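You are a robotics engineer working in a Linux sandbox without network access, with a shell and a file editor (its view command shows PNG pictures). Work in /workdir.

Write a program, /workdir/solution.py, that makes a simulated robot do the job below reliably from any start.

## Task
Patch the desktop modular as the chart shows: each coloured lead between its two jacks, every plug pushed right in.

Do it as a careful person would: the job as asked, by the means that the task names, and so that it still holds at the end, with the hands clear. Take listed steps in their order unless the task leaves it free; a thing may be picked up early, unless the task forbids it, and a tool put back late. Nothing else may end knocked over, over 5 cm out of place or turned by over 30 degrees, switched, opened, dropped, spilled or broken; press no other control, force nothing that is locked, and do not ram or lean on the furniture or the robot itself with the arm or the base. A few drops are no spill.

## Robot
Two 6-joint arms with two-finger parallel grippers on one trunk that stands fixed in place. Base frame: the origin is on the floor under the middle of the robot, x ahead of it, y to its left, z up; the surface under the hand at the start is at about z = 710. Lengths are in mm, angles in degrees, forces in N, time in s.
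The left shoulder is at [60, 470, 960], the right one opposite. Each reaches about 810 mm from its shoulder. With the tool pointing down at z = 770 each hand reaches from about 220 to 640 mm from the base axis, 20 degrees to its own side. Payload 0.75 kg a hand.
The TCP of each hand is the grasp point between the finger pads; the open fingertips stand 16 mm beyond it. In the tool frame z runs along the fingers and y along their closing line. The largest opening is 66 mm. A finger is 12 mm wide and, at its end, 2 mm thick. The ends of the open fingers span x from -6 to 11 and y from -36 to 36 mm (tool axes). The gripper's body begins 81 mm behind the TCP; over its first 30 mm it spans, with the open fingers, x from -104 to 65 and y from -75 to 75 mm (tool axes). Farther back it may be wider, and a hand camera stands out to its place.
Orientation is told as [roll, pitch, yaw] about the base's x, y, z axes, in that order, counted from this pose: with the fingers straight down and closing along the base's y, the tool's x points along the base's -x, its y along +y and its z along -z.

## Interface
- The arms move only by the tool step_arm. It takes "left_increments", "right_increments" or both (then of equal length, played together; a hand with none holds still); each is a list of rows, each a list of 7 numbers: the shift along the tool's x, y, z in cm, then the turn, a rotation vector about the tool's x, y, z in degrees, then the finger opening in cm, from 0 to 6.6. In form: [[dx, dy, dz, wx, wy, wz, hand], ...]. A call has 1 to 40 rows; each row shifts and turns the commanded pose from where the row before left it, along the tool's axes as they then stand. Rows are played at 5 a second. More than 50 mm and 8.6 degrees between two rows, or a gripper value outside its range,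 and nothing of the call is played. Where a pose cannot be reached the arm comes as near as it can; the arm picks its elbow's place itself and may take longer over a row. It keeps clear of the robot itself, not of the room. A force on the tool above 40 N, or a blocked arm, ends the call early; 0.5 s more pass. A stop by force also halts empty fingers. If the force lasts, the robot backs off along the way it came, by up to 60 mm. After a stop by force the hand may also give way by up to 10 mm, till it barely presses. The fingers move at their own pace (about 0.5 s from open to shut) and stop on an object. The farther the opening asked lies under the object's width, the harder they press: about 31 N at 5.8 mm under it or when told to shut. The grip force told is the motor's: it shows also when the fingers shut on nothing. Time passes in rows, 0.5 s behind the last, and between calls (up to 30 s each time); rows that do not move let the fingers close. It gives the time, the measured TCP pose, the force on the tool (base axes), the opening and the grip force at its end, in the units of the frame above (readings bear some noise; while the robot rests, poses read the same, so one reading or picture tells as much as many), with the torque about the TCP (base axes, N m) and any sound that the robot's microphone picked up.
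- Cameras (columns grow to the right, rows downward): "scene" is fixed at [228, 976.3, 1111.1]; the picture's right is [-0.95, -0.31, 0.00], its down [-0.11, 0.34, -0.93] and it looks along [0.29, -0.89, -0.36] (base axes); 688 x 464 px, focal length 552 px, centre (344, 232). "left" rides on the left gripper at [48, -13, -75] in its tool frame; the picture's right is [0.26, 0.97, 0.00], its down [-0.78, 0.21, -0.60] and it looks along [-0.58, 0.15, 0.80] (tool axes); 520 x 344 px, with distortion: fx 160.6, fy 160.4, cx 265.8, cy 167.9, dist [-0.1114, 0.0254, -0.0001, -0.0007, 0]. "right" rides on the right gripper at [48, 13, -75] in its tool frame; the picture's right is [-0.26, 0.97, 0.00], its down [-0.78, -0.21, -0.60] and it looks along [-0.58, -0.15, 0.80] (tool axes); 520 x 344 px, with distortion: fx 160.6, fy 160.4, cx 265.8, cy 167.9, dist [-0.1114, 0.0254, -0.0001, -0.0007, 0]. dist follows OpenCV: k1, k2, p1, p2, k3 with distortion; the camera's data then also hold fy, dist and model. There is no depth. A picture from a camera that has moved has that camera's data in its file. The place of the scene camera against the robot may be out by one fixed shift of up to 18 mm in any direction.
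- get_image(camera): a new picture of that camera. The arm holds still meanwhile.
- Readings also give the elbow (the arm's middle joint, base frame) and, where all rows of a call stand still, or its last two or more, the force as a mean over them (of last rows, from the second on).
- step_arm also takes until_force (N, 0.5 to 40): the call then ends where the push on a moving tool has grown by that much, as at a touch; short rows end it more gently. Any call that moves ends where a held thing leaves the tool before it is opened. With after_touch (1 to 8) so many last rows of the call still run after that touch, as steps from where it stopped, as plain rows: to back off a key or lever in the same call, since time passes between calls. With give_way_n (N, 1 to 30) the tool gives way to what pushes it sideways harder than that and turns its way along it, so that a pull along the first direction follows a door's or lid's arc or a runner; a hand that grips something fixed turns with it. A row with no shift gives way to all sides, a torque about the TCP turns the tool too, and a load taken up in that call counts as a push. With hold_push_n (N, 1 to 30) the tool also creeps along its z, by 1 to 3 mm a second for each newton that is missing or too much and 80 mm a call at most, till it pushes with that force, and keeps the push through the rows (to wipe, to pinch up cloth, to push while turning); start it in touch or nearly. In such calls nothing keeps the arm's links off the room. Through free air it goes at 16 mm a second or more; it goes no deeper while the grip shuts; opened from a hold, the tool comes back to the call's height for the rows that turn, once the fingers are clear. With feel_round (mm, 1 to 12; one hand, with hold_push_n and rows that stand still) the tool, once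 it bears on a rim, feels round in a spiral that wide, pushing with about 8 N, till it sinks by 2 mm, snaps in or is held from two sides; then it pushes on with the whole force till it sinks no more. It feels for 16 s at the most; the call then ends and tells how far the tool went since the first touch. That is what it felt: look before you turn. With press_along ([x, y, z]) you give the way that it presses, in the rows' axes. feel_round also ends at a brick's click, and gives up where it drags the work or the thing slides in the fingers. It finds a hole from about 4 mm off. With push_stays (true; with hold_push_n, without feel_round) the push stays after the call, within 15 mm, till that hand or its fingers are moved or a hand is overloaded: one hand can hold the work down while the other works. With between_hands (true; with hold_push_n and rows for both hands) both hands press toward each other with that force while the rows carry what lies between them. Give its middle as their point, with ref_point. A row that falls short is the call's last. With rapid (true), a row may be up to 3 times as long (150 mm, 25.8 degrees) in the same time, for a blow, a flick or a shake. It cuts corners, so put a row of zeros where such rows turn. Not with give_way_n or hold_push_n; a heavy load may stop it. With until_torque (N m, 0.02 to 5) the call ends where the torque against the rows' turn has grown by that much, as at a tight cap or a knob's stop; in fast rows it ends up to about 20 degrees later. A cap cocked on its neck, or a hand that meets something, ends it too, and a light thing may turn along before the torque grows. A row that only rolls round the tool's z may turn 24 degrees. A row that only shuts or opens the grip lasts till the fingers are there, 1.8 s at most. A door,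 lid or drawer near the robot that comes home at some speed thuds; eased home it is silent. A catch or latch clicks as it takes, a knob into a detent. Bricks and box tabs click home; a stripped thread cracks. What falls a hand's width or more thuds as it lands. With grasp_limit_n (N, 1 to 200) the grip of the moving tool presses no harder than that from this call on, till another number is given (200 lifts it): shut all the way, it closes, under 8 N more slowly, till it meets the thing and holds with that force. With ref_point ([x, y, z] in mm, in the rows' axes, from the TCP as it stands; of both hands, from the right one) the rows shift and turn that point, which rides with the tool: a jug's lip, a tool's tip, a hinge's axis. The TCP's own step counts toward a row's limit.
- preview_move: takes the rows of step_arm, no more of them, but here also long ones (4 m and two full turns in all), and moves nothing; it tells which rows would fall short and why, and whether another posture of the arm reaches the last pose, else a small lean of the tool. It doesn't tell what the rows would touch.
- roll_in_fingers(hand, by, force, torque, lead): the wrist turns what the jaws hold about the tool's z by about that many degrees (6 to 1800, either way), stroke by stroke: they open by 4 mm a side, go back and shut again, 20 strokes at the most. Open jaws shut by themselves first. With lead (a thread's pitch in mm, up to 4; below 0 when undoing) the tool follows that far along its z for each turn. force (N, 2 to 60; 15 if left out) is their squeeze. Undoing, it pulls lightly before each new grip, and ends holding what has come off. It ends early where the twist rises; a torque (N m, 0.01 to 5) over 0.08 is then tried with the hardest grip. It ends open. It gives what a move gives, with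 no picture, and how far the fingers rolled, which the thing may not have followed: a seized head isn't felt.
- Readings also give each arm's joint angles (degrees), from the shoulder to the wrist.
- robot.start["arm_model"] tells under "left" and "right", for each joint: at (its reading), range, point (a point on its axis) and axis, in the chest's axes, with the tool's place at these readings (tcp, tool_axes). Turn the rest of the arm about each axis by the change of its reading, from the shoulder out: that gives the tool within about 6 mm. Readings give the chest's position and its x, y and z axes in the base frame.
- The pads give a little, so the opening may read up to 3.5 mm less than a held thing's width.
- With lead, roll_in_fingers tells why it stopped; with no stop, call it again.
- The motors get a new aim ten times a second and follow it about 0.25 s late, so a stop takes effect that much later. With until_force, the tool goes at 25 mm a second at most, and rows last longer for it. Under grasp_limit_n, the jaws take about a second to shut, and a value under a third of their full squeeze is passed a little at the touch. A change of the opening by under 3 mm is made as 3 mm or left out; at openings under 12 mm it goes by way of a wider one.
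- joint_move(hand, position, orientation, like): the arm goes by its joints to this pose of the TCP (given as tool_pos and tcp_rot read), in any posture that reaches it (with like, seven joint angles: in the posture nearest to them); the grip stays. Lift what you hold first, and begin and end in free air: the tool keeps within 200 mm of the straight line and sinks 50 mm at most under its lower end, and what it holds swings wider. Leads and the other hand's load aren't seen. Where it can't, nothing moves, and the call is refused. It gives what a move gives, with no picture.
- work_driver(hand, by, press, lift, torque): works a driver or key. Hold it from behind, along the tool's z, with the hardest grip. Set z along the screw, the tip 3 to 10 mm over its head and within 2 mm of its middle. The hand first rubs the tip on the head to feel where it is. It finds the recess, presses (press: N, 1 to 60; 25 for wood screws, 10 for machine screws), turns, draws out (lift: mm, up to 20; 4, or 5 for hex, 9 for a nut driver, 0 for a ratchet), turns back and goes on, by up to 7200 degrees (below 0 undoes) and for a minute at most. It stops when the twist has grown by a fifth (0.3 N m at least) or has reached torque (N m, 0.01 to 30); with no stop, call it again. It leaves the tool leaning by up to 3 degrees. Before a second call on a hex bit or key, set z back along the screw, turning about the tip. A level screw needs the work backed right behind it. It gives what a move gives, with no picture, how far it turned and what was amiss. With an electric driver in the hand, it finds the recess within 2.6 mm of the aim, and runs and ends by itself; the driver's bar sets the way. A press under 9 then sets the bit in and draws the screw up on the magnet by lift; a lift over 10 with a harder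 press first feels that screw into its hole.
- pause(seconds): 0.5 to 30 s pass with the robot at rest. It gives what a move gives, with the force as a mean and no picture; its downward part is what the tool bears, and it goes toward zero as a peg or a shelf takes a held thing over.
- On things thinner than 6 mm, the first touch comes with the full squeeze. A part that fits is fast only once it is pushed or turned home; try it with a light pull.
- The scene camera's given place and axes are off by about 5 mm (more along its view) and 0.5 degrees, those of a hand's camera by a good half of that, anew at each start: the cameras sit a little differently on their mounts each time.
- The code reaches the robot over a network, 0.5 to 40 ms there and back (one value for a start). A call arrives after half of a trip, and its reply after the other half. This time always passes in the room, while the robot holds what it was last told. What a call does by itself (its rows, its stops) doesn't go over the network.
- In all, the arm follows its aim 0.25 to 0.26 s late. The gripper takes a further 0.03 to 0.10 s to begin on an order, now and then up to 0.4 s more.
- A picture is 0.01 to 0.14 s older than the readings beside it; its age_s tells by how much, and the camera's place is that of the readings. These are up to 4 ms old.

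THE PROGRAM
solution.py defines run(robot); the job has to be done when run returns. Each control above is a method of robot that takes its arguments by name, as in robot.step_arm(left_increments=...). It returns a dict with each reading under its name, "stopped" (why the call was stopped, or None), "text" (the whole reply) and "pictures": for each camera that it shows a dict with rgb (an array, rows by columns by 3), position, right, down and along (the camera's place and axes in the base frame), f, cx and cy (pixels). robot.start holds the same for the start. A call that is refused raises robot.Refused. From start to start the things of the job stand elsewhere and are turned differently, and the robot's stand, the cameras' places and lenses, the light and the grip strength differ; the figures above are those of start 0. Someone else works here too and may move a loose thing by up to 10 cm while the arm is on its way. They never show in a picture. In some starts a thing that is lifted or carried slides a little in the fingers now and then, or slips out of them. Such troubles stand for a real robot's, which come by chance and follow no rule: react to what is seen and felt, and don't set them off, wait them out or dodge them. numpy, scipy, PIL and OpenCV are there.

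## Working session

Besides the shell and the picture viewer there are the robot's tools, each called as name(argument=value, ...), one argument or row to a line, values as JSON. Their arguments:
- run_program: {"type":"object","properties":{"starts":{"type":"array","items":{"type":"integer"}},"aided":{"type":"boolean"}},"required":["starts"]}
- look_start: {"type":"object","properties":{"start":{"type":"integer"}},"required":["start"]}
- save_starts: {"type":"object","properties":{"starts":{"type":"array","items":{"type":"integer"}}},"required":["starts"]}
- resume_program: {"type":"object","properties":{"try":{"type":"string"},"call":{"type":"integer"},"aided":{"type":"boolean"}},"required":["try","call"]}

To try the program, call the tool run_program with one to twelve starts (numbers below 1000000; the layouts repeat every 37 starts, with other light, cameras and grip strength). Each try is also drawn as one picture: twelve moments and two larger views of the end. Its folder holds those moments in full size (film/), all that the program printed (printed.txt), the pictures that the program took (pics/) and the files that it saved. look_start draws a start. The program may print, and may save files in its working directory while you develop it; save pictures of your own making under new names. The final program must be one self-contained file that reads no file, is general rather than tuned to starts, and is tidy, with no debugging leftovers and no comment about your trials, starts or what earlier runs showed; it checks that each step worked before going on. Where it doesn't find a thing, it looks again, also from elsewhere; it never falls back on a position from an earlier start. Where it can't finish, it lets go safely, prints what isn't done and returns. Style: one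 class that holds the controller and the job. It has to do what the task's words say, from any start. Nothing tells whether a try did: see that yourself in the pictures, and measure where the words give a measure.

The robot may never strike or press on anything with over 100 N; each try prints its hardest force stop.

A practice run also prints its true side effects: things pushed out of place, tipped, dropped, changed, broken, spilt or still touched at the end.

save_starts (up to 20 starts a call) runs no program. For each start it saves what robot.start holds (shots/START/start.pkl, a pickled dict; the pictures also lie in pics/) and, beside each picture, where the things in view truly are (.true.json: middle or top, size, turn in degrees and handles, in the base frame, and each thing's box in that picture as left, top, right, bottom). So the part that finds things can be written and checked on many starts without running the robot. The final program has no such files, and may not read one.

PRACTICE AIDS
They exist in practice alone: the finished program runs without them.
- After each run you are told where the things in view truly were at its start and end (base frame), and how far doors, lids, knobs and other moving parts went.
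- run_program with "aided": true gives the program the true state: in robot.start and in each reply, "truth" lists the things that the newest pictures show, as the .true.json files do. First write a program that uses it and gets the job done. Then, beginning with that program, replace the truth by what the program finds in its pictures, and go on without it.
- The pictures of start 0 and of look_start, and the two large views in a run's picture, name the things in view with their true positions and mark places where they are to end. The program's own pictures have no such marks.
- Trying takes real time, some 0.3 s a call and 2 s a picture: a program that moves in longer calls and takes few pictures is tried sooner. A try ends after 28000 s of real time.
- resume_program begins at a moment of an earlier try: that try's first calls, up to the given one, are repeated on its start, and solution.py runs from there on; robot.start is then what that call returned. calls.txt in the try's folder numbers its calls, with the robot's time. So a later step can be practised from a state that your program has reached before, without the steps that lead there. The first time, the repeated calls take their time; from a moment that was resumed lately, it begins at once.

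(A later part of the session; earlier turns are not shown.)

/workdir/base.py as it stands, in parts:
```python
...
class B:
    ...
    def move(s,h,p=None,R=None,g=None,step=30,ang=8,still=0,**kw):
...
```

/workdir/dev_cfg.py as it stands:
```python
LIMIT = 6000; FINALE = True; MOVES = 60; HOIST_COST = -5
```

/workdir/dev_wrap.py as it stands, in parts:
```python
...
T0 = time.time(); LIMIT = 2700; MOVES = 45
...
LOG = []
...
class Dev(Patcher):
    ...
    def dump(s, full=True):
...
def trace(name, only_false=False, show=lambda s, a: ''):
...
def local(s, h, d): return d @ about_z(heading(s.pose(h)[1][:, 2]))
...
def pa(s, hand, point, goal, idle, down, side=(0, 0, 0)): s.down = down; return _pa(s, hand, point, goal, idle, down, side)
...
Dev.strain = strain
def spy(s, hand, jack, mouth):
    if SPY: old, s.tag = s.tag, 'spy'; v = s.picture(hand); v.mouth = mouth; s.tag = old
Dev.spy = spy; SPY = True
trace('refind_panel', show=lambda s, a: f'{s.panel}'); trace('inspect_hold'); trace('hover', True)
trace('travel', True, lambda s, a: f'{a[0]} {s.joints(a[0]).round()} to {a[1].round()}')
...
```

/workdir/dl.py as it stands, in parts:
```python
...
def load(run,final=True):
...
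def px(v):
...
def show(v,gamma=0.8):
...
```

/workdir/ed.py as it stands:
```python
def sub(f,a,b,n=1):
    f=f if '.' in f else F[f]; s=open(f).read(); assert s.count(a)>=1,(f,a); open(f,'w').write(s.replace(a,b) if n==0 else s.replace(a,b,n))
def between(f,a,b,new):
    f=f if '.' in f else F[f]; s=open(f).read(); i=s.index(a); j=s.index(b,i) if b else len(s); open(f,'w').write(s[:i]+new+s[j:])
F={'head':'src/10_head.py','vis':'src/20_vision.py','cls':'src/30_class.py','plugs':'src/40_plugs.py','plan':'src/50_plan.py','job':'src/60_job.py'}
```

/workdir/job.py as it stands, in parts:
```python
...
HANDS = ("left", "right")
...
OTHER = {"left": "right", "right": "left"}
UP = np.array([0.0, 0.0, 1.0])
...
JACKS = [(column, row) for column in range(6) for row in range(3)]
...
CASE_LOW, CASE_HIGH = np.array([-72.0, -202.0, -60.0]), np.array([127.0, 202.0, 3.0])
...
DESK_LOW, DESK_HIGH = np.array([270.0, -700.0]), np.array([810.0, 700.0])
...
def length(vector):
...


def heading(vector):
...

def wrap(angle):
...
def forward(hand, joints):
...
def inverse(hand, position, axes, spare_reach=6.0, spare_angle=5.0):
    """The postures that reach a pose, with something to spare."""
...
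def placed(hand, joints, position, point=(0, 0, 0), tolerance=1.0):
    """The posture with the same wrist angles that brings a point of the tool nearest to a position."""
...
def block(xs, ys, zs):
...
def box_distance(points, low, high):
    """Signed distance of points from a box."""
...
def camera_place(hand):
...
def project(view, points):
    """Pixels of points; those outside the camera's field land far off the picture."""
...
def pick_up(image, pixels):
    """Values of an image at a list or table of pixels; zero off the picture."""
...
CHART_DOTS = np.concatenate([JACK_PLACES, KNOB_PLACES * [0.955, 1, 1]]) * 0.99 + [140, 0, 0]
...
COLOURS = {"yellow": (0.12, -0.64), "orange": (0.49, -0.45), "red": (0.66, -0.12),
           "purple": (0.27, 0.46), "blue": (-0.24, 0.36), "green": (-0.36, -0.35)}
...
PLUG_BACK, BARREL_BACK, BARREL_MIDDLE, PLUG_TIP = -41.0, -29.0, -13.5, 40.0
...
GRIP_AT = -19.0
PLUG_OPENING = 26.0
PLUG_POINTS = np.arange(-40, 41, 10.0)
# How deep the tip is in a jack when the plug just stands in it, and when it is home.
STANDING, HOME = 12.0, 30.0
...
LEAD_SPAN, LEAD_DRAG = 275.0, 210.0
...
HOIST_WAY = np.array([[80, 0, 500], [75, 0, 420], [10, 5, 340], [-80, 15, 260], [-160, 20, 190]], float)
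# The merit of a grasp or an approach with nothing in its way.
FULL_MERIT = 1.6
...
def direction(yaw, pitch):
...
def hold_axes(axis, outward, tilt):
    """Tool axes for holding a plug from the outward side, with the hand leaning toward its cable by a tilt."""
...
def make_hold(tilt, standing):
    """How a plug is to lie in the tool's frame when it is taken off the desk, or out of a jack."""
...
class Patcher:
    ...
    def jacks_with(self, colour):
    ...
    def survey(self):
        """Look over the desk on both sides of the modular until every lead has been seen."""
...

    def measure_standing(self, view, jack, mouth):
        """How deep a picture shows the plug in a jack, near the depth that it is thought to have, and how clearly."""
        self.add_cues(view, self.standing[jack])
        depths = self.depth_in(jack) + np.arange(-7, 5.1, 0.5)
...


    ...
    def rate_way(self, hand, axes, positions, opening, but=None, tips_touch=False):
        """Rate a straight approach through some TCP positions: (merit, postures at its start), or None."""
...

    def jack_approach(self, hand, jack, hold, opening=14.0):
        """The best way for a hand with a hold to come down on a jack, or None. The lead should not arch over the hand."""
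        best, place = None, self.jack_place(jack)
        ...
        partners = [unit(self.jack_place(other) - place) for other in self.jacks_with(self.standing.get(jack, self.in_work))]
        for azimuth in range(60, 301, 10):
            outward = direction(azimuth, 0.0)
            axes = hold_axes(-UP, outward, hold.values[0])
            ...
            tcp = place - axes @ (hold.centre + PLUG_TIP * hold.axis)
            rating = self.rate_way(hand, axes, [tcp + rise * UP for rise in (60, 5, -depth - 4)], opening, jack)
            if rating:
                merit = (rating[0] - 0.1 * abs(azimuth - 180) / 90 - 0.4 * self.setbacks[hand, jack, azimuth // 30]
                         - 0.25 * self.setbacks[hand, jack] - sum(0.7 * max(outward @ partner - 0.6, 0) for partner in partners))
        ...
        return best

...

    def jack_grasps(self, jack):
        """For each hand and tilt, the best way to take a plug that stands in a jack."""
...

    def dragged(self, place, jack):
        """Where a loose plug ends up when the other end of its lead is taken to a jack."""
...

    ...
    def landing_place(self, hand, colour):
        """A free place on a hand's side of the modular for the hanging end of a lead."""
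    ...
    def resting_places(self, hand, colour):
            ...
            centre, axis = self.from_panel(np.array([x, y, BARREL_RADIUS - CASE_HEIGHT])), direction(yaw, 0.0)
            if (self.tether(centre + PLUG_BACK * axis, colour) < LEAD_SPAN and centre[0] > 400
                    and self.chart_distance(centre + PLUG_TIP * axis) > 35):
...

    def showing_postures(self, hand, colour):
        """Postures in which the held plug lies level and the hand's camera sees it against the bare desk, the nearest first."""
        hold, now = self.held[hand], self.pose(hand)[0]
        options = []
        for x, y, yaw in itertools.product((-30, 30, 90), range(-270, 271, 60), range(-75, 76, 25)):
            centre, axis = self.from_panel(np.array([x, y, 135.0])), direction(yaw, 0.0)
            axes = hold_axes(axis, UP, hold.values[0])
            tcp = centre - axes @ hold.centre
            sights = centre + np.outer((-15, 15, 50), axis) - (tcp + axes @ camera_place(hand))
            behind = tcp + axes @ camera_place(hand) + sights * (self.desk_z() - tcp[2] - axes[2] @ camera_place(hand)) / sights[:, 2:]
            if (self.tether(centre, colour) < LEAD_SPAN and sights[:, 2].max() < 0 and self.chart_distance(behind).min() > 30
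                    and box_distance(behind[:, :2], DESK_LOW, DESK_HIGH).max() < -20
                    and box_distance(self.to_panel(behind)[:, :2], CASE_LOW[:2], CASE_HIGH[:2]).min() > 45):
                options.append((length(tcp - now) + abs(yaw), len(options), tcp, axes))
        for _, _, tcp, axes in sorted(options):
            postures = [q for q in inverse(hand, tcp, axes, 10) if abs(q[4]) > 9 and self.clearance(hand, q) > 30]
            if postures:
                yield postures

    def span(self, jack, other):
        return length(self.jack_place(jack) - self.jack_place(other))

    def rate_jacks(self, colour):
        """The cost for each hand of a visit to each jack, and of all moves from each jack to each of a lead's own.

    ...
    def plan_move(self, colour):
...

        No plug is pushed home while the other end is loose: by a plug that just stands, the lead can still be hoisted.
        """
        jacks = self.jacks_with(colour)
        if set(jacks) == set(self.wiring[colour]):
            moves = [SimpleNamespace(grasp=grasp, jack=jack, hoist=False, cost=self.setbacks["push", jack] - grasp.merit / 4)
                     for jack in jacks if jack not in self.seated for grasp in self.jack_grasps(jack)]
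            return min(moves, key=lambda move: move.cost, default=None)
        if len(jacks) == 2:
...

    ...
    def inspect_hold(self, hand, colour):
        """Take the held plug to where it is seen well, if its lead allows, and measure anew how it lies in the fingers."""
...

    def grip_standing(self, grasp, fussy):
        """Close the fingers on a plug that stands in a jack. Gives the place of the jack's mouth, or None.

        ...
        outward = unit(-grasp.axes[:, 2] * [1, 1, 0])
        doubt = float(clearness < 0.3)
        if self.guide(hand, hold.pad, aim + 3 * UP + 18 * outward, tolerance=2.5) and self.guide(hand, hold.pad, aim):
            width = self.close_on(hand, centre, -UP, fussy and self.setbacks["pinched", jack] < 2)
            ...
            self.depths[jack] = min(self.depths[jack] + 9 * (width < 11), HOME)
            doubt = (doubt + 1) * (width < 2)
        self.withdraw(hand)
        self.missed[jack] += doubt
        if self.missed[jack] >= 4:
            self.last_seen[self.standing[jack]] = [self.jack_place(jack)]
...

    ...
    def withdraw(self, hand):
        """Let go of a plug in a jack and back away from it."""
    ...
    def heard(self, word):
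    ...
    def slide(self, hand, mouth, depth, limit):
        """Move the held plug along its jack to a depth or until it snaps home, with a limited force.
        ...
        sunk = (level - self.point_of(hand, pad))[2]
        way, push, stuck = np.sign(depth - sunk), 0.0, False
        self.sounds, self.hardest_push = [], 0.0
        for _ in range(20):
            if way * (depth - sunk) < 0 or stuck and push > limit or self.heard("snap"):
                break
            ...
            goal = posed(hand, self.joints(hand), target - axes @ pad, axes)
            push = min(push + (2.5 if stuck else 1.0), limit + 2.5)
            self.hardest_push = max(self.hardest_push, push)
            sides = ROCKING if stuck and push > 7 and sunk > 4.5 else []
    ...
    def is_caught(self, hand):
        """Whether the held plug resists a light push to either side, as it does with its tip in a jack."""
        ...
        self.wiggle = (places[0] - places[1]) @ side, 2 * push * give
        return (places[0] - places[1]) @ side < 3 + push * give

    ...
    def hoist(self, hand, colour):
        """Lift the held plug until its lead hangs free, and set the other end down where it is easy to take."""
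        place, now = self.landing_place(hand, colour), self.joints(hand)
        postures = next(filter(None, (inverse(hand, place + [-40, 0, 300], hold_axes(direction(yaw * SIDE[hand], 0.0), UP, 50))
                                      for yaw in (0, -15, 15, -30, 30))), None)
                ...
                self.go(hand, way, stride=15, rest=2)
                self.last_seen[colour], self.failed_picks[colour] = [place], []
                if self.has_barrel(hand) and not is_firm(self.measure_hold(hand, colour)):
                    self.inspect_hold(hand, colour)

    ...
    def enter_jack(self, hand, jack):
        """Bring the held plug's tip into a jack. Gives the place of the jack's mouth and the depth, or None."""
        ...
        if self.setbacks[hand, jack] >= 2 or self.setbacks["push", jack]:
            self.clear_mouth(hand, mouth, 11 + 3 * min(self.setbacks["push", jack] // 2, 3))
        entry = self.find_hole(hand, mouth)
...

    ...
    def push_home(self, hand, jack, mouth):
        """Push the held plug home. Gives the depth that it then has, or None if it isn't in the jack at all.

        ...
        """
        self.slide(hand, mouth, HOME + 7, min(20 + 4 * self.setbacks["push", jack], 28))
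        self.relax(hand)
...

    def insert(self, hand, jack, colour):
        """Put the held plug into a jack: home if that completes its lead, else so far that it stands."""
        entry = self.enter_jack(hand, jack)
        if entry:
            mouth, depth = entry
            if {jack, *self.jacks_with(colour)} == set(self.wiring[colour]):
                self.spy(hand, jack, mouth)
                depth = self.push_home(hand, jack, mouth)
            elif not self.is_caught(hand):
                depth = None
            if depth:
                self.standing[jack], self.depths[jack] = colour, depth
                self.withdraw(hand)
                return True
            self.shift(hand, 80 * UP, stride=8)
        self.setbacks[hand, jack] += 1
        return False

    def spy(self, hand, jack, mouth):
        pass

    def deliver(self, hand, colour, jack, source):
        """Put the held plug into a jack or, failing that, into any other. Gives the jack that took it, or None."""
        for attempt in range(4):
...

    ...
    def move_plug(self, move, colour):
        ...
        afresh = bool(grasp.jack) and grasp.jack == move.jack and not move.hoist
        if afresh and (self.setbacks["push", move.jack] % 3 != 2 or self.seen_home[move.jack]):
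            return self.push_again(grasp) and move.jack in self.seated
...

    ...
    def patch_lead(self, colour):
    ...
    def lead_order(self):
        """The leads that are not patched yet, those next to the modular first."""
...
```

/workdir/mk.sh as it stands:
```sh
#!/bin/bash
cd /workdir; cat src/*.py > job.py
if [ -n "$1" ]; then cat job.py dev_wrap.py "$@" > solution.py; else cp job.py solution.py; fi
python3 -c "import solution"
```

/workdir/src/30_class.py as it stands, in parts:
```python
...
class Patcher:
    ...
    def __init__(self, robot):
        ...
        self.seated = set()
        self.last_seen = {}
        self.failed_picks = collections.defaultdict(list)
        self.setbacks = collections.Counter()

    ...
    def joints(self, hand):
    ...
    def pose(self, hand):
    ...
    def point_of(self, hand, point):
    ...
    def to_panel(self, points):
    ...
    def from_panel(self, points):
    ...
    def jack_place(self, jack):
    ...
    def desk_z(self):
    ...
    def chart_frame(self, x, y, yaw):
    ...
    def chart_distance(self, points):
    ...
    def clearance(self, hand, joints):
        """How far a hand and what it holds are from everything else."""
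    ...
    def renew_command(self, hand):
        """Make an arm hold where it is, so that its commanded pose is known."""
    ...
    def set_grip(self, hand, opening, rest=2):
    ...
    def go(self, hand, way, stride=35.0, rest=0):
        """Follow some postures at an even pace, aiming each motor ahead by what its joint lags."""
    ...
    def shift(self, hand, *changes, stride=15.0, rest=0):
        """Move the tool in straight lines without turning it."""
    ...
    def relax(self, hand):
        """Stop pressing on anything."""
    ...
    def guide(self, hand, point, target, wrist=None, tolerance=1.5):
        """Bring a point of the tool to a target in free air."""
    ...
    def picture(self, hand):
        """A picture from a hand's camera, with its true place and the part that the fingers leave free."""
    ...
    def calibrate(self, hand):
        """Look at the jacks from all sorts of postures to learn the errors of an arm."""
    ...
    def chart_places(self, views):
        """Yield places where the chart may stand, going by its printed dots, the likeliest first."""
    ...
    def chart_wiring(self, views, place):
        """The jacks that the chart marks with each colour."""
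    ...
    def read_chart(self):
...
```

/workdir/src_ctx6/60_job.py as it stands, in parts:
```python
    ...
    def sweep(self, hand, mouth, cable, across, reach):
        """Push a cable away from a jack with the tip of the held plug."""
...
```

```bash
cd /workdir && cp -r src src_ctx10 && cat > e11.py <<'E'
from ed import *
sub('job','''        way, push, stuck = np.sign(depth - sunk), 0.0, False
        self.sounds, self.hardest_push = [], 0.0
        for _ in range(20):
            if way * (depth - sunk) < 0 or stuck and push > limit or self.heard("snap"):''','''        way, push, tried, stuck = np.sign(depth - sunk), 0.0, 0.0, False
        self.sounds, self.hardest_push = [], 0.0
        for _ in range(22):
            if way * (depth - sunk) < 0 or stuck and min(push, tried + 2.5) > limit or self.heard("snap"):''')
sub('job','''            push = min(push + (2.5 if stuck else 1.0), limit + 2.5)
''','''            push = tried = min(push + (2.5 if stuck else 1.0), limit + 2.5)
''')
sub('job','''        return (places[0] - places[1]) @ side < 3 + push * give''','''        return (places[0] - places[1]) @ side < 2.8 + 0.3 * push * give''')
sub('job','min(20 + 4 * self.setbacks["push", jack], 28)','min(22 + 3 * self.setbacks["push", jack], 27)')
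# sweep
sub('vis','''PLUG_OPENING = 26.0
''','''PLUG_OPENING = 26.0
FINGERTIP = np.array([7.0, 0.0, 16.0])
''')
sub('job','''    def grip_standing(self, grasp, fussy):
''','''    def sweep(self, hand, mouth, way):
        """Draw the fingertips over the panel on both sides of a plug, to pull out a cable that lies under its collar."""
        start, end = mouth - 15 * way, mouth + 23 * way
        if self.guide(hand, FINGERTIP, start + 18 * UP, tolerance=2.0):
            self.set_grip(hand, 20.0)
            self.go(hand, [placed(hand, self.joints(hand), spot, FINGERTIP, 0.1)
                           for spot in (start - 5 * UP, mouth - 5 * UP, end - 5 * UP, end + 20 * UP)], stride=4)
            self.set_grip(hand, PLUG_OPENING)

    def grip_standing(self, grasp, fussy):
''')
sub('job','''        doubt = float(clearness < 0.3)
''','''        if grasp.sweep:
            self.sweep(hand, mouth, -grasp.sweep * outward)
        doubt = int(clearness < 0.3)
''')
sub('job','''            doubt = (doubt + 1) * (width < 2)
''','''            doubt = (doubt + 1) * (width < 4.5)
''')
sub('job','if self.missed[jack] >= 4:','if self.missed[jack] >= 3:')
sub('plan','''    def jack_approach(self, hand, jack, hold, opening=14.0):
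''','''    def jack_approach(self, hand, jack, hold, opening=14.0, sweep=0):
''')
sub('plan','''            rating = self.rate_way(hand, axes, [tcp + rise * UP for rise in (60, 5, -depth - 4)], opening, jack)
''','''            positions = [tcp + rise * UP for rise in (60, 5, -depth - 4)]
            positions += [place - axes @ FINGERTIP + sweep * reach * outward for reach in (15, -23) if sweep]
            rating = self.rate_way(hand, axes, positions, opening, jack, tips_touch=bool(sweep))
''')
between('plan','    def jack_grasps(self, jack):','    def dragged(','''    def jack_grasps(self, jack, sweep=0):
        """For each hand and tilt, the best way to take a plug that stands in a jack.

        With a sweep of 1 or -1, there has to be room to draw the fingertips past it, forward or back.
        """
        for hand, tilt in itertools.product(HANDS, (62, 54, 46) if sweep else (54, 46, 36)):
            hold = make_hold(tilt, True)
            approach = self.jack_approach(hand, jack, hold, PLUG_OPENING, sweep)
            if approach:
                yield SimpleNamespace(hand=hand, plug=None, jack=jack, hold=hold, sweep=sweep, **vars(approach))

    def push_grasps(self, jack):
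        """Ways to grip a plug that is to be pushed home. One that stopped just short may have a cable under it."""
        failures = self.setbacks["push", jack]
        blocked = failures and self.depths[jack] > HOME - 6.5 and not self.seen_home[jack] and not self.is_hopeless(jack)
        return blocked and list(self.jack_grasps(jack, 1 if failures % 2 else -1)) or list(self.jack_grasps(jack))

    def is_hopeless(self, jack):
        """Whether a plug has been pushed in vain so often that it had better be drawn out and put in afresh."""
        return self.setbacks["push", jack] % 8 == 7 and not self.seen_home[jack]

''')
sub('plan','''            moves = [SimpleNamespace(grasp=grasp, jack=jack, hoist=False, cost=self.setbacks["push", jack] - grasp.merit / 4)
                     for jack in jacks if jack not in self.seated for grasp in self.jack_grasps(jack)]''','''            moves = [SimpleNamespace(grasp=grasp, jack=jack, hoist=False,
                                     cost=self.setbacks["push", jack] + rank / 2 - grasp.merit / 4)
                     for rank, jack in enumerate(jacks) if jack not in self.seated for grasp in self.push_grasps(jack)]''')
sub('plan','''        No plug is pushed home while the other end is loose: by a plug that just stands, the lead can still be hoisted.
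''','''        No plug is pushed home while the other end is loose: by a plug that just stands, the lead can still be hoisted.
        The plug that has stood longer is pushed first, since it may have been pulled out meanwhile.
''')
sub('job','''        if afresh and (self.setbacks["push", move.jack] % 3 != 2 or self.seen_home[move.jack]):''','''        if afresh and not self.is_hopeless(move.jack):''')
sub('job','''11 + 3 * min(self.setbacks["push", jack] // 2, 3))''','''18 if self.setbacks["push", jack] else 11)''')
between('job','    def insert(self, hand, jack, colour):','    def deliver(','''    def insert(self, hand, jack, colour):
        """Put the held plug into a jack so far that it stands, or home if the lead's other end is seen to be in place."""
        entry = self.enter_jack(hand, jack)
        if entry:
            mouth, depth = entry
            others = self.jacks_with(colour)
            complete = {jack, *others} == set(self.wiring[colour])
            if complete and (others[0] in self.seated or self.shows_plug(self.picture(hand), others[0])):
                depth = self.push_home(hand, jack, mouth)
            else:
                if complete:
                    depth = self.slide(hand, mouth, 19, 10)
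                    self.relax(hand)
                depth = depth if depth > 0 and self.is_caught(hand) else None
            if depth:
                self.standing[jack], self.depths[jack] = colour, depth
                self.withdraw(hand)
                return True
            self.shift(hand, 80 * UP, stride=8)
        self.setbacks[hand, jack] += 1
        return False

''')
sub('plugs','''    def measure_standing(self, view, jack, mouth):''','''    def shows_plug(self, view, jack):
        return self.measure_standing(view, jack, self.jack_place(jack))[1] > 0.55

    def measure_standing(self, view, jack, mouth):''')
# showing postures
between('plan','    def showing_postures(self, hand, colour):','    def span(','''    def showing_postures(self, hand, colour):
        """Postures in which the hand's camera sees the held plug's shaft against the bare desk, the handiest first."""
        hold, (now, axes) = self.held[hand], self.pose(hand)
        options, course = [], heading(axes[:, 2])
        for x, y, yaw, pitch in itertools.product((-30, 30, 90), range(-270, 271, 60), range(-100, 101, 25), (0, 20)):
            centre, axis = self.from_panel(np.array([x, y, 135.0])), direction(yaw, pitch)
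            axes = hold_axes(axis, direction(yaw, pitch + 90), hold.values[0])
            tcp = centre - axes @ hold.centre
            eye = tcp + axes @ camera_place(hand)
            sights = centre + np.outer((-15, 15, 50), axis) - eye
            behind = eye + sights * (self.desk_z() - eye[2]) / np.minimum(sights[:, 2:], -1)
            beside_case = box_distance(self.to_panel(behind)[:, :2], CASE_LOW[:2], CASE_HIGH[:2])
            tether = self.tether(centre + PLUG_BACK * axis - 50 * UP, colour)
            if (tether < LEAD_SPAN and beside_case[1:].min() > 40 and self.chart_distance(behind).min() > 30
                    and box_distance(behind[:, :2], DESK_LOW, DESK_HIGH).max() < -20):
                cost = (length(tcp - now) + (abs(yaw) + abs(wrap(yaw - course))) / 2 + 5 * pitch
                        + 150 * (beside_case[0] < 45) + 4 * max(tether - 220, 0))
                options.append((cost, len(options), tcp, axes))
        for _, _, tcp, axes in sorted(options):
            postures = [q for q in inverse(hand, tcp, axes, 10) if abs(q[4]) > 9 and self.clearance(hand, q) > 30]
            if postures:
                yield postures

''')
sub('plan','''self.tether(centre + PLUG_BACK * axis, colour) < LEAD_SPAN''','''self.tether(centre + PLUG_BACK * axis, colour) < LEAD_SPAN''')
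# landing feedback
sub('job','''        place, now = self.landing_place(hand, colour), self.joints(hand)
''','''        wanted, now = self.landing_place(hand, colour), self.joints(hand)
        stray = self.last_seen[colour][0] - self.landed[colour] if colour in self.landed and self.last_seen[colour] else 0 * UP
        place = wanted - np.clip(stray / 2, -45, 45) * [1, 0.5, 0] * (length(stray) < 220)
''')
sub('job','''                self.last_seen[colour], self.failed_picks[colour] = [place], []
''','''                self.last_seen[colour], self.landed[colour], self.failed_picks[colour] = [wanted], place, []
''')
sub('cls','''        self.last_seen = {}
''','''        self.last_seen = {}
        self.landed = {}
''')
E
python3 e11.py && ./mk.sh && cat > t_show.py <<'E'
from dl import *
for run in ('032_start37','032_start44','032_start60'):
    b,V=load(run); st=b.log['states']; st=st[sorted(st)[-1]]; vars(b).update(st); b.errors={h:np.zeros(12) for h in HANDS}
    for part,at in (((3,1),(2,2)),((3,0),(1,2)),((4,0),(0,2)),((5,0),(3,2)),((5,2),(0,2)),((0,0),(3,1)),((0,2),(4,0)),((2,2),(3,1)),((1,2),(3,0))):
        out=[]
        for h in HANDS:
            b.standing={part:'x'}; b.depths={part:12}; b.seated=set(); b.in_work='x'; b.held={h:make_hold(46,True),OTHER[h]:None}; b.grip={k:14 for k in HANDS}
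            a=b.jack_approach(h,at,b.held[h])
            if not a: out.append('-'); continue
            b.read_joints={h:a.postures[0]}
            P=list(b.showing_postures(h,'x'))
            if P:
                t,ax=forward(h,P[0][0]); pa=ax@b.held[h].axis
                out.append(f'{h[0]} n{len(P)} {b.to_panel(t).round()} yaw{heading(pa):.0f} p{np.degrees(np.arcsin(pa[2])):.0f}')
            else: out.append(h[0]+' NONE')
        print(run[9:],part,at,*out)
E
time python3 t_show.py
```

```text
37 (3, 1) (2, 2) l n65 [ -53. -201.  141.] yaw-25 p-0 r n44 [-45. 130. 132.] yaw50 p20
37 (3, 0) (1, 2) l n68 [-35. 125. 132.] yaw75 p20 r n43 [-45. 130. 132.] yaw50 p20
37 (4, 0) (0, 2) l n57 [ 25. 125. 132.] yaw75 p20 -
37 (5, 0) (3, 2) l n47 [ -53. -201.  141.] yaw-25 p-0 r n36 [ -53. -261.  141.] yaw-25 p0
37 (5, 2) (0, 2) l n45 [ -53. -201.  141.] yaw-25 p-0 -
37 (0, 0) (3, 1) l n54 [  5. 269. 141.] yaw-0 p0 r n18 [ 15. 130. 132.] yaw50 p20
37 (0, 2) (4, 0) l n52 [ 65. 269. 141.] yaw-0 p0 r n18 [ 15. 130. 132.] yaw50 p20
37 (2, 2) (3, 1) l n76 [ -38. -186.  141.] yaw-75 p0 r n29 [-45. 130. 132.] yaw50 p20
37 (1, 2) (3, 0) l n65 [ -38. -126.  132.] yaw-75 p20 r n21 [ 15. 130. 132.] yaw50 p20
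44 (3, 1) (2, 2) l n36 [-24. 186. 141.] yaw100 p-0 r n36 [-45. 130. 132.] yaw50 p20
44 (3, 0) (1, 2) l n42 [-35. 125. 132.] yaw75 p20 r n37 [-45. 130. 132.] yaw50 p20
44 (4, 0) (0, 2) l n34 [-35. 125. 132.] yaw75 p20 -
44 (5, 0) (3, 2) l n31 [ -47. -192.  141.] yaw-50 p0 r n32 [ -53. -261.  141.] yaw-25 p0
44 (5, 2) (0, 2) l n31 [-45.  70. 132.] yaw50 p20 -
44 (0, 0) (3, 1) l n34 [  5. 268. 141.] yaw0 p0 r n13 [-45. 130. 132.] yaw50 p20
44 (0, 2) (4, 0) l n33 [ 12. -12. 132.] yaw-50 p20 r n13 [-45. 130. 132.] yaw50 p20
44 (2, 2) (3, 1) l n47 [ -38. -187.  141.] yaw-75 p0 r n24 [-45. 130. 132.] yaw50 p20
44 (1, 2) (3, 0) l n40 [ -38. -126.  132.] yaw-75 p20 r n15 [-45. 130. 132.] yaw50 p20
60 (3, 1) (2, 2) l n27 [ -36. -126.  132.] yaw-75 p20 r n80 [-37. 186. 141.] yaw75 p-0
60 (3, 0) (1, 2) l n29 [ 13. 191. 132.] yaw50 p20 r n80 [ 23. 186. 141.] yaw75 p-0
60 (4, 0) (0, 2) l n18 [  14. -130.  132.] yaw-50 p20 r n67 [ 13. 131. 132.] yaw50 p20
60 (5, 0) (3, 2) l n17 [  14. -130.  132.] yaw-50 p20 r n54 [ -52. -259.  141.] yaw-25 p0
60 (5, 2) (0, 2) l n17 [  14. -130.  132.] yaw-50 p20 r n53 [-37.  66. 132.] yaw75 p20
60 (0, 0) (3, 1) l n35 [ 14. -10. 132.] yaw-50 p20 r n48 [  7. 200. 141.] yaw25 p0
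60 (0, 2) (4, 0) - r n46 [  7. 200. 141.] yaw25 p0
60 (2, 2) (3, 1) l n37 [  14. -130.  132.] yaw-50 p20 r n65 [ -25. -186.  141.] yaw-100 p0
60 (1, 2) (3, 0) l n33 [  14. -130.  132.] yaw-50 p20 r n52 [ 74. -71. 141.] yaw-50 p0
real	0m9.341s
user	0m9.384s
sys	0m0.053s
```

```bash
cd /workdir && cat > e11b.py <<'E'
from ed import *
sub('plan','np.array([x, y, 135.0])','np.array([x, y, 135.0 + 2 * pitch])')
between('dev_wrap.py','def spy(s, hand','trace(\'refind_panel\'','''trace('sweep', show=lambda s, a: f'{a[2] @ s.pose(a[0])[1][:, 2] > 0} hd {heading(a[2]):.0f} end {local(s, a[0], s.point_of(a[0], FINGERTIP) - a[1])}'); trace('shows_plug')
''')
E
python3 e11b.py; cat lg.py; ./mk.sh; cat > t_sw.py <<'E'
from dl import *
for run in ('032_start37','032_start39','032_start44','032_start60'):
    b,V=load(run); st=b.log['states']; st=st[sorted(st)[-1]]; vars(b).update(st); b.setbacks.clear()
    b.standing={j:c for c in b.wiring for j in b.wiring[c]}; b.depths={j:26 for j in b.standing}; b.seated=set(b.standing)
    print(run,b.panel.round())
    for j in sorted(b.standing):
        print('  ',j,' | '.join(' '.join(f"{g.hand[0]}{g.hold.values[0]:.0f}@{heading(-g.axes[:,2])%360:.0f}:{g.merit:.1f}" for g in sorted(b.jack_grasps(j,sw),key=lambda g:-g.merit)[:3]) for sw in (0,1,-1)))
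E
python3 t_sw.py | head -39
```

```text
import sys,re
run=sys.argv[1]; lo,hi=(int(sys.argv[2]),int(sys.argv[3])) if len(sys.argv)>3 else (0,1e9); FULL=len(sys.argv)>4
num=lambda s:[float(x) for x in re.findall(r'-?\d+\.?\d*(?:e-?\d+)?',s)]
out=[]
for l in open(f'runs/{run}/log.txt').read().split('\n'):
    m=re.match(r'(\d+) +(\S+) *(.*)',l)
    if not m:
        if l.strip(): out.append('\n'+l[:200])
        continue
    n,k,r=int(m[1]),m[2],m[3]
    if not lo<=n<=hi: continue
    pre,_,res=r.rpartition('->'); res=res.strip(); t=None
    if k=='====': t=f'\n{n} {r.split()[0][:3]}:'
    elif k=='plan_move':
        g=re.match(r'grasp\((\w)\w+ tilt (\S+) (.*) m (\S+)\) to (.*)',res)
        if not g: t='NO MOVE'
        else:
            v=num(g[3]); src=f'{v[0]:.0f}{v[1]:.0f}' if len(v)==2 else f'[{v[2]:.0f},{v[3]:.0f}'+(f',{v[4]:.0f}' if v[4]>722 else '')+f' y{(v[5]+180)%360-180:.0f}'+(f' r{v[0]:.0f}' if v[0] else '')+']'
            t=f'{g[1].upper()}{g[2]} {src} m{g[4]}>'+re.sub(r'[(), ]','',g[5])
    elif k=='find_plugs': t=('notfound'+re.sub(r'[ ]','',pre)) if res=='()' else (f'F{re.sub(" ","",pre)}' if FULL else None)
    elif k=='measure_hold':
        v=num(res); t=f'C{v[0]:.0f},{v[1]:.0f}'+('' if v[-3]>.5 and v[-2]>.55 and v[-1]>.6 else f'(p{v[-3]:.1f} m{v[-2]:.1f} e{v[-1]:.1f})')
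    elif k=='measure_standing':
        v=num(res); z=num(pre)[2:]; t=f'M{v[0]:.0f}@{v[1]:.1f}'+(f'/{784-z[0]:.0f}'+(f't{z[1]:.0f}' if z[1]>4 else '') if z else '')
    elif k=='close_on': w=float(res); t=None if 11.2<w<13 else f'width{w:.1f}'
    elif k=='T': v=num(r); t=f'T({v[0]:.1f},{v[1]:.1f},{v[2]:.1f})' if FULL else f'T{v[2]:.0f}'
    elif k=='slide':
        st=r.split(); tail=[x for x in st if x in('SNAP','ASTRAY')]; d=st[0]; st=[x if FULL else re.sub(r'\(.*','',x) for x in st[1:] if x not in tail]
        if FULL: t=f's{d} '+' '.join(st+tail)
        elif d in('37','4'): t=('push' if d=='37' else 'pull')+(st[-1] if st else '-')+''.join(tail)
        elif st: t='s'+st[-1]+''.join(tail)
    elif k=='is_caught': t=f'W{pre.strip()}'+('' if res=='True' else 'FALSE')
    elif k=='STOP': t='OOR' if 'out of reach' in r else 'FORCE' if 'passed its limit' in r else 'STOP:'+r[35:90]
    elif k=='heard': t=None if 'snap' in r else 'heard '+r
    elif k in('take_loose','take_standing'): t=None if res=='True' else k+'FAIL'
    elif k=='grip_standing': t='gripFAIL' if res=='None' else None
    elif k=='enter_jack': t='enterFAIL' if res=='None' else None
    elif k=='deliver': t='' if res=='None' else '='+re.sub(r'[(), ]','',res)
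    elif k=='hoist': t='hoist'+str([round(x) for x in num(pre)[:2]]).replace(' ','')+(' SNAG' if '{' in pre else '')
    elif k=='lay_down': t='LAY'+str([round(x) for x in num(pre)[:3]]).replace(' ','')
    elif k=='guide': v=num(pre); t=f'guideFAIL({v[0]:.0f},{v[1]:.0f},{v[2]:.0f})'
    elif k=='follow': t='SNAG'+str([round(x) for x in num(pre)[:3]]).replace(' ','') if '{' in pre else None
    elif k=='lower': t='L'+str(num(pre)[:3]).replace(' ','') if FULL else None
    elif k=='ring': t='R'+r.replace('  ',' ') if FULL else None
    elif k=='calibrate': t='P'+str([round(x) for x in num(pre)[:4]]).replace(' ','') if lo==0 and not out else None
    elif k in('survey','read_chart','lead_order','swing_to'): t=None
    elif k in('clear_mouth','inspect_hold','hover','travel','inspect'): t=k+('FAIL' if k in('hover','travel') else '')
    elif k=='strain': t='strain'+r.split()[0]
    elif k=='refind_panel': t='refind'+str([round(x) for x in num(pre)[:4]]).replace(' ','')+res[0]
    else: t=k+' '+r[:100]
    if t: out.append(t)
print(re.sub(r'(T-?\d+)( T-?\d+)+',lambda m:'T'+m[0].replace(' T',',')[1:],' '.join(out)))
032_start37 [392.  57. 744.  -3.]
   (0, 1) l36@60:1.4 l46@60:1.4 l54@60:1.4 | l46@60:0.6 l54@80:0.6 l62@70:0.5 | l46@70:0.9 l54@60:0.8 l62@80:0.7
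   (0, 2) l54@180:1.5 l46@180:1.5 l36@140:1.5 | l46@180:1.0 l54@180:0.9 l62@180:0.8 | l46@180:1.1 l54@180:1.0 l62@190:1.0
   (1, 0) l54@70:1.4 l46@70:1.4 l36@70:1.3 | l62@60:0.9 l54@60:0.9 | l62@60:0.9 l54@70:0.8
   (1, 2) l54@180:1.5 l46@180:1.5 l36@180:1.5 | l46@180:1.1 l54@180:1.1 l62@180:1.0 | l54@180:1.1 l62@180:1.1 l46@180:0.9
   (2, 2) l54@180:1.5 l46@180:1.5 l36@180:1.5 | l46@180:1.1 l54@180:1.1 l62@180:1.0 | l54@180:1.1 l62@180:1.1 r54@210:0.9
   (3, 0) l54@70:1.2 l46@70:0.8 l36@70:0.7 | l46@70:0.3 l54@70:0.3 l62@180:0.2 | l54@70:0.4 l62@70:0.4 r62@270:0.1
   (3, 1) r54@280:0.7 l54@180:0.7 l46@70:0.7 | l54@180:0.5 l62@180:0.5 r54@180:0.0 | l62@180:0.5 l54@180:0.5 l46@180:0.3
   (3, 2) l54@180:1.5 l46@180:1.5 r46@190:1.5 | l46@180:1.0 l54@180:0.9 l62@180:0.9 | l54@180:1.0 l62@180:1.0 r54@190:1.0
   (4, 0) r54@180:1.1 l54@170:0.7 r46@290:0.6 | r62@180:0.5 | r62@270:0.4
   (4, 2) r54@180:1.6 r46@180:1.5 l46@170:1.5 | r54@180:1.1 r62@180:1.1 l54@160:1.0 | r54@180:1.1 r62@180:1.1 l54@170:1.1
   (5, 0) r36@280:1.4 r46@280:1.4 r54@290:1.4 | r54@280:0.7 r46@270:0.7 r62@260:0.6 | r46@280:0.9 r54@270:0.8 r62@280:0.8
   (5, 1) r36@190:1.6 r54@190:1.5 r46@190:1.5 | r54@180:0.9 r62@180:0.9 r46@190:0.6 | r46@190:1.0 r54@190:1.0 r62@180:1.0
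032_start39 [416. -50. 745.   4.]
   (0, 1) l36@60:1.4 l46@60:1.4 l54@60:1.4 | l54@80:0.7 l46@90:0.7 l62@70:0.6 | l46@80:0.9 l54@60:0.8 l62@80:0.7
   (0, 2) l36@180:1.6 l54@180:1.6 l46@180:1.5 | l46@180:1.0 l54@180:1.0 l62@180:0.9 | l46@180:1.1 l54@180:1.1 l62@180:1.0
   (1, 0) l36@80:1.3 l46@80:1.3 l54@80:1.3 | l54@80:0.7 l62@80:0.6 l46@90:0.3 | l62@80:0.8 l54@80:0.7 r62@240:0.7
   (1, 2) l36@180:1.6 r36@190:1.6 l54@180:1.5 | l46@180:1.1 l54@180:1.1 l62@180:1.0 | l46@180:1.1 l54@180:1.1 r46@190:1.1
   (2, 2) r36@180:1.6 l36@170:1.6 r54@180:1.5 | r46@180:1.1 r54@180:1.1 r62@180:1.0 | r46@180:1.1 r54@180:1.1 r62@180:1.1
   (3, 0) r54@270:0.6 r46@250:0.3 l54@100:-0.1 | r62@180:0.4 | 
   (3, 1) r54@260:0.7 r46@180:0.6 r36@180:0.5 | r62@180:0.4 r54@180:0.4 | r62@180:0.4 r54@180:0.4 r46@180:0.3
   (3, 2) r36@180:1.6 r54@180:1.5 r46@180:1.5 | r46@180:1.0 r54@180:0.9 r62@180:0.8 | r46@180:1.1 r54@180:1.0 r62@180:1.0
   (4, 0) r54@180:1.2 r46@250:0.5 | r62@180:0.5 | 
   (4, 2) r36@180:1.6 r54@180:1.5 r46@180:1.5 | r46@190:1.1 r54@180:1.1 r62@180:1.1 | r46@180:1.1 r54@180:1.1 r62@180:1.1
   (5, 0) r36@280:1.4 r46@290:1.4 r54@290:1.4 | r54@290:0.6 r46@280:0.6 r62@270:0.5 | r46@290:0.9 r54@280:0.7 r62@290:0.7
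   (5, 1) r36@190:1.6 r46@180:1.5 r54@180:1.5 | r54@180:0.8 r62@180:0.7 r46@250:0.7 | r46@190:0.9 r62@180:0.8 r54@180:0.8
032_start44 [467.  48. 745.  -4.]
   (0, 1) l36@70:1.4 l46@70:1.4 l54@60:1.4 | l54@70:0.6 l46@80:0.6 l62@90:0.5 | l46@70:0.9 l54@80:0.7 l62@70:0.7
   (0, 2) l36@180:1.6 l46@180:1.5 l54@190:1.5 | l46@180:1.0 l54@180:0.9 l62@180:0.8 | l46@180:1.1 l54@190:1.0 l62@190:1.0
   (1, 0) l54@190:1.2 l46@70:1.0 l36@70:0.9 | l62@180:0.6 l54@80:0.5 | l62@80:0.6 l54@80:0.5
   (1, 2) l36@180:1.6 l54@180:1.5 l46@180:1.5 | l46@180:1.1 l54@180:1.1 l62@180:1.0 | l46@180:1.1 l54@180:1.1 l62@180:1.1
   (2, 2) l36@180:1.6 l54@180:1.5 l46@180:1.5 | l46@180:1.1 l54@180:1.1 l62@180:1.0 | l46@180:1.1 l54@180:1.1 l62@180:1.1
   (3, 0) l54@100:0.4 l46@110:0.2 l36@110:0.2 | l62@100:-1.0 | 
   (3, 1) r54@250:0.6 l54@100:0.6 l46@180:0.5 | l54@180:-0.0 l62@180:-0.3 r54@180:-0.6 | l46@180:0.3 l54@180:0.3 l62@170:0.2
   (3, 2) l36@180:1.6 r36@190:1.5 l46@180:1.5 | l46@170:0.9 l54@180:0.8 l62@170:0.6 | l46@180:1.1 l54@180:1.0 r46@190:1.0
   (4, 0) r54@210:1.1 r46@190:0.5 l46@160:-0.2 | r62@180:-0.1 | 
   (4, 2) r36@180:1.6 r54@180:1.6 r46@180:1.5 | r46@180:1.1 r54@180:1.1 r62@190:1.1 | r46@180:1.1 r54@180:1.1 r62@180:1.1
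   (5, 0) r36@270:1.4 r46@270:1.4 r54@280:1.3 | r46@270:0.7 r54@270:0.6 r62@260:0.6 | r46@280:0.9 r54@270:0.8 r62@280:0.7
   (5, 1) r36@180:1.6 r54@180:1.5 r46@180:1.5 | r54@180:0.9 r62@180:0.8 r46@260:0.7 | r46@190:1.0 r62@180:1.0 r54@180:1.0
```

```bash
cd /workdir && cat > e11c.py <<'E'
from ed import *
sub('plan','''        for azimuth in range(60, 301, 10):
''','''        favourite, leeway = (SWEEP_SIDES[(self.setbacks["push", jack] - 1) // 2 % 4], 90) if sweep else (180, 900)
        for azimuth in range(60, 301, 10):
''')
sub('plan','0.1 * abs(azimuth - 180) / 90','abs(azimuth - favourite) / leeway')
sub('vis','''# The merit of a grasp''','''# From where the fingers come, in turn, to sweep a cable from under a plug.
SWEEP_SIDES = (160, 225, 125, 190)
# The merit of a grasp''')
sub('lg.py','''    elif k=='strain':''','''    elif k=='sweep': t='SWEEP'+('+' if 'True' in pre else '-')+pre.split('hd')[1].replace('  ',' ').replace(' end ','').strip()
    elif k=='shows_plug': t='seen' if res=='True' else 'unseen'
    elif k=='strain':''')
E
python3 e11c.py; ./mk.sh; cat t_ch.py; cat > t_ch2.py <<'E'
from dl import *
for run in sys.argv[1:]:
    b,V=load(run)
    views=[px(v) for v in V if v.tag=='read_chart'][:2]
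    if not b.white or len(views)<2: continue
    place=next(b.chart_places(views))
    origin, axes = b.chart_frame(*place)
    spots = (CHART_DOTS[:len(JACKS), None] + block((-3, 0, 3), (-3, 0, 3), (0,))) @ axes.T + origin
    seen = np.array([pick_up(view.free, project(view, spots)).min(1) > 0.99 for view in views])
    tints = np.array([pick_up(b.tints(view), project(view, spots)).mean(1) for view in views])
    t = (tints * seen[..., None]).sum(0) / np.maximum(seen.sum(0), 1)[:, None]
    W={(0,1):'yellow',(1,0):'yellow',(0,2):'green',(4,0):'green',(1,2):'red',(3,0):'red',(2,2):'blue',(3,1):'blue',(3,2):'orange',(5,0):'orange',(4,2):'purple',(5,1):'purple'}
    blank=max(length(x) for j,x in zip(JACKS,t) if j not in W); weak=min((length(x),W[j]) for j,x in zip(JACKS,t) if j in W)
    ang={c:[round(float(wrap(heading(x)-heading(COLOURS[c])))) for j,x in zip(JACKS,t) if W.get(j)==c] for c in COLOURS}
    print(run[5:],bool(b.chart_wiring(views,place)),f'blank {blank:.2f} weak {weak[0]:.2f}{weak[1][0]}',*[f'{c[0]}{a}'.replace(' ','') for c,a in ang.items()])
print({c:round(heading(v)) for c,v in COLOURS.items()})
E
python3 t_ch2.py runs/028_start* runs/030_start* runs/032_start{37,39,40,42,44,50,53,56,60} 2>&1 | tail -30
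```

```text
from dl import *
for run in sys.argv[1:]:
    try: b,V=load(run)
    except Exception as e: continue
    W=[px(v) for v in V if v.tag in('read_chart','chart')][:2]
    if len(W)<2 or len(b.white)<2: continue
    print(run[5:],np.round(b.chart or 0),(np.round(np.array(b.chart)-b.panel[[0,1,3]]) if b.chart else ''),[(np.round(p).tolist(),len(b.chart_wiring(W,p) or [])) for p in b.chart_places(W)][:3])
028_start0 True blank 0.11 weak 0.57o y[-3,-3] o[-11,-11] r[3,4] p[1,1] b[10,8] g[0,0]
028_start17 False blank 0.17 weak 0.22p y[-4,-5] o[-12,-13] r[1,2] p[-1,-26] b[12,15] g[2,2]
028_start18 True blank 0.15 weak 0.65b y[-4,-4] o[-10,-10] r[3,3] p[-1,1] b[10,11] g[-1,0]
028_start2 True blank 0.14 weak 0.59g y[-3,-3] o[-8,-5] r[2,4] p[1,1] b[9,8] g[-1,0]
028_start23 True blank 0.12 weak 0.61b y[0,0] o[-7,-5] r[2,2] p[1,2] b[12,11] g[0,-1]
028_start8 True blank 0.14 weak 0.62b y[-4,-4] o[-10,-6] r[2,4] p[0,1] b[9,8] g[0,0]
030_start0 True blank 0.10 weak 0.56o y[-3,-3] o[-11,-10] r[3,4] p[0,1] b[9,7] g[0,0]
030_start10 True blank 0.11 weak 0.64b y[-3,-4] o[-12,-12] r[4,4] p[0,1] b[11,11] g[-3,-1]
030_start13 True blank 0.09 weak 0.55o y[-3,-4] o[-11,-10] r[4,4] p[-1,0] b[10,9] g[-2,0]
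030_start2 True blank 0.13 weak 0.59g y[-3,-3] o[-8,-5] r[2,4] p[1,2] b[10,8] g[-1,0]
030_start23 True blank 0.12 weak 0.60b y[0,0] o[-7,-5] r[3,3] p[1,2] b[12,11] g[0,0]
030_start34 True blank 0.09 weak 0.63b y[-4,-4] o[-11,-12] r[4,4] p[1,2] b[10,9] g[-2,-1]
030_start5 True blank 0.15 weak 0.65b y[-2,-3] o[-7,-6] r[3,3] p[0,1] b[9,8] g[0,-1]
030_start7 True blank 0.10 weak 0.61o y[-4,-4] o[-12,-12] r[4,4] p[1,2] b[12,10] g[-3,0]
030_start8 True blank 0.13 weak 0.62g y[-3,-4] o[-10,-6] r[2,3] p[0,1] b[10,9] g[-1,0]
032_start37 True blank 0.13 weak 0.61b y[-2,-2] o[-8,-6] r[2,4] p[0,1] b[10,8] g[1,1]
032_start39 True blank 0.09 weak 0.62p y[-2,-2] o[-8,-4] r[4,5] p[1,2] b[10,9] g[-1,-1]
032_start40 True blank 0.11 weak 0.66g y[-4,-5] o[-10,-9] r[3,5] p[2,2] b[11,10] g[-2,-2]
032_start42 True blank 0.14 weak 0.61b y[-1,-2] o[-8,-6] r[2,3] p[0,0] b[9,8] g[1,1]
032_start44 True blank 0.09 weak 0.65g y[-3,-3] o[-10,-10] r[4,5] p[1,2] b[11,10] g[-3,-1]
032_start50 True blank 0.13 weak 0.64g y[-3,-3] o[-12,-8] r[2,3] p[-1,0] b[10,10] g[0,1]
032_start53 True blank 0.15 weak 0.65g y[-3,-4] o[-10,-6] r[3,3] p[1,1] b[10,9] g[-1,0]
032_start56 True blank 0.12 weak 0.53g y[-3,-4] o[-8,-6] r[2,4] p[0,1] b[10,7] g[-1,1]
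032_start60 True blank 0.10 weak 0.60b y[-2,-2] o[-8,-6] r[3,4] p[0,1] b[10,9] g[-1,0]
{'yellow': -79, 'orange': -43, 'red': -10, 'purple': 60, 'blue': 124, 'green': -136}
```

```bash
cd /workdir && cat > t_ch3.py <<'E'
from dl import *
b,V=load('028_start17'); views=[px(v) for v in V if v.tag=='read_chart'][:2]
place=next(b.chart_places(views)); origin, axes = b.chart_frame(*place); ims=[]
for v in views:
    im=show(v); im=cv2.resize(im,None,fx=2,fy=2)
    for p in project(v,CHART_DOTS@axes.T+origin): cv2.circle(im,tuple((2*p+0.5).astype(int)),2,(0,0,0),-1)
    ims.append(im[:500,200:900])
cv2.imwrite('v.png',np.hstack(ims))
E
python3 t_ch3.py
```

```text
(no output)
```

View /workdir/v.png

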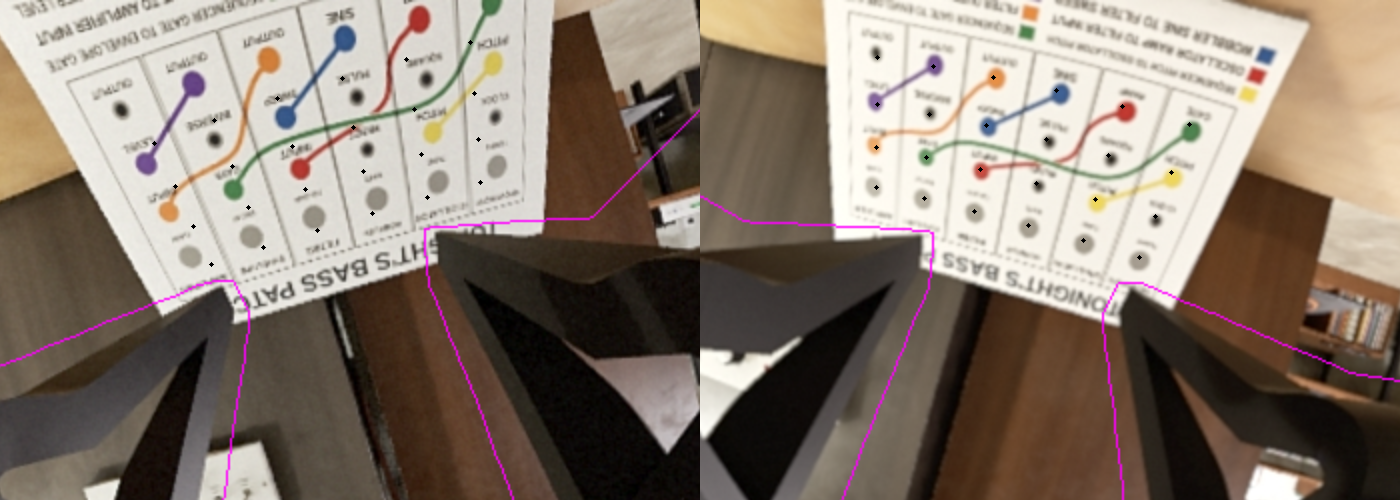

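```bash
cd /workdir
cat > dev_x.py <<'E'
LIMIT = 1500; MOVES = 7
def run(robot):
    global T0
    b = Dev(robot); T0 = time.time()
    sp, hoist = Dev.showing_postures, Dev.hoist
    def only20(s, hand, colour):
        for P in sp(s, hand, colour):
            if (forward(hand, P[0])[1] @ s.held[hand].axis)[2] > 0.2: yield P
    def h2(s, hand, colour):
        hoist(s, hand, colour)
    Dev.showing_postures = only20
    tl = Dev.take_loose
    def tl2(s, grasp, colour):
        r = tl(s, grasp, colour)
        if r and s.jacks_with(colour): s.inspect_hold(grasp.hand, colour)
        return r
    Dev.take_loose = tl2
    Dev.shows_plug = lambda s, v, j: False
    Dev.push_grasps = lambda s, jack: list(s.jack_grasps(jack, -1 if s.seated else 1))
    try:
        for hand in HANDS: b.renew_command(hand)
        for hand in HANDS: b.calibrate(hand)
        b.wiring = b.read_chart(); b.survey()
        order = b.lead_order(); c = next((c for c in order[:2] if c in ('purple', 'yellow')), order[0])
        b.patch_lead(c)
    except TimeoutError: print('dev cap')
    except Exception: LOG.append(traceback.format_exc()); print(traceback.format_exc()[-300:])
    print('seated', len(b.seated), 'moves', len(b.states), 'real', round(time.time() - T0)); b.dump()
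E
./mk.sh dev_cfg.py dev_x.py
```

```text
(no output)
```

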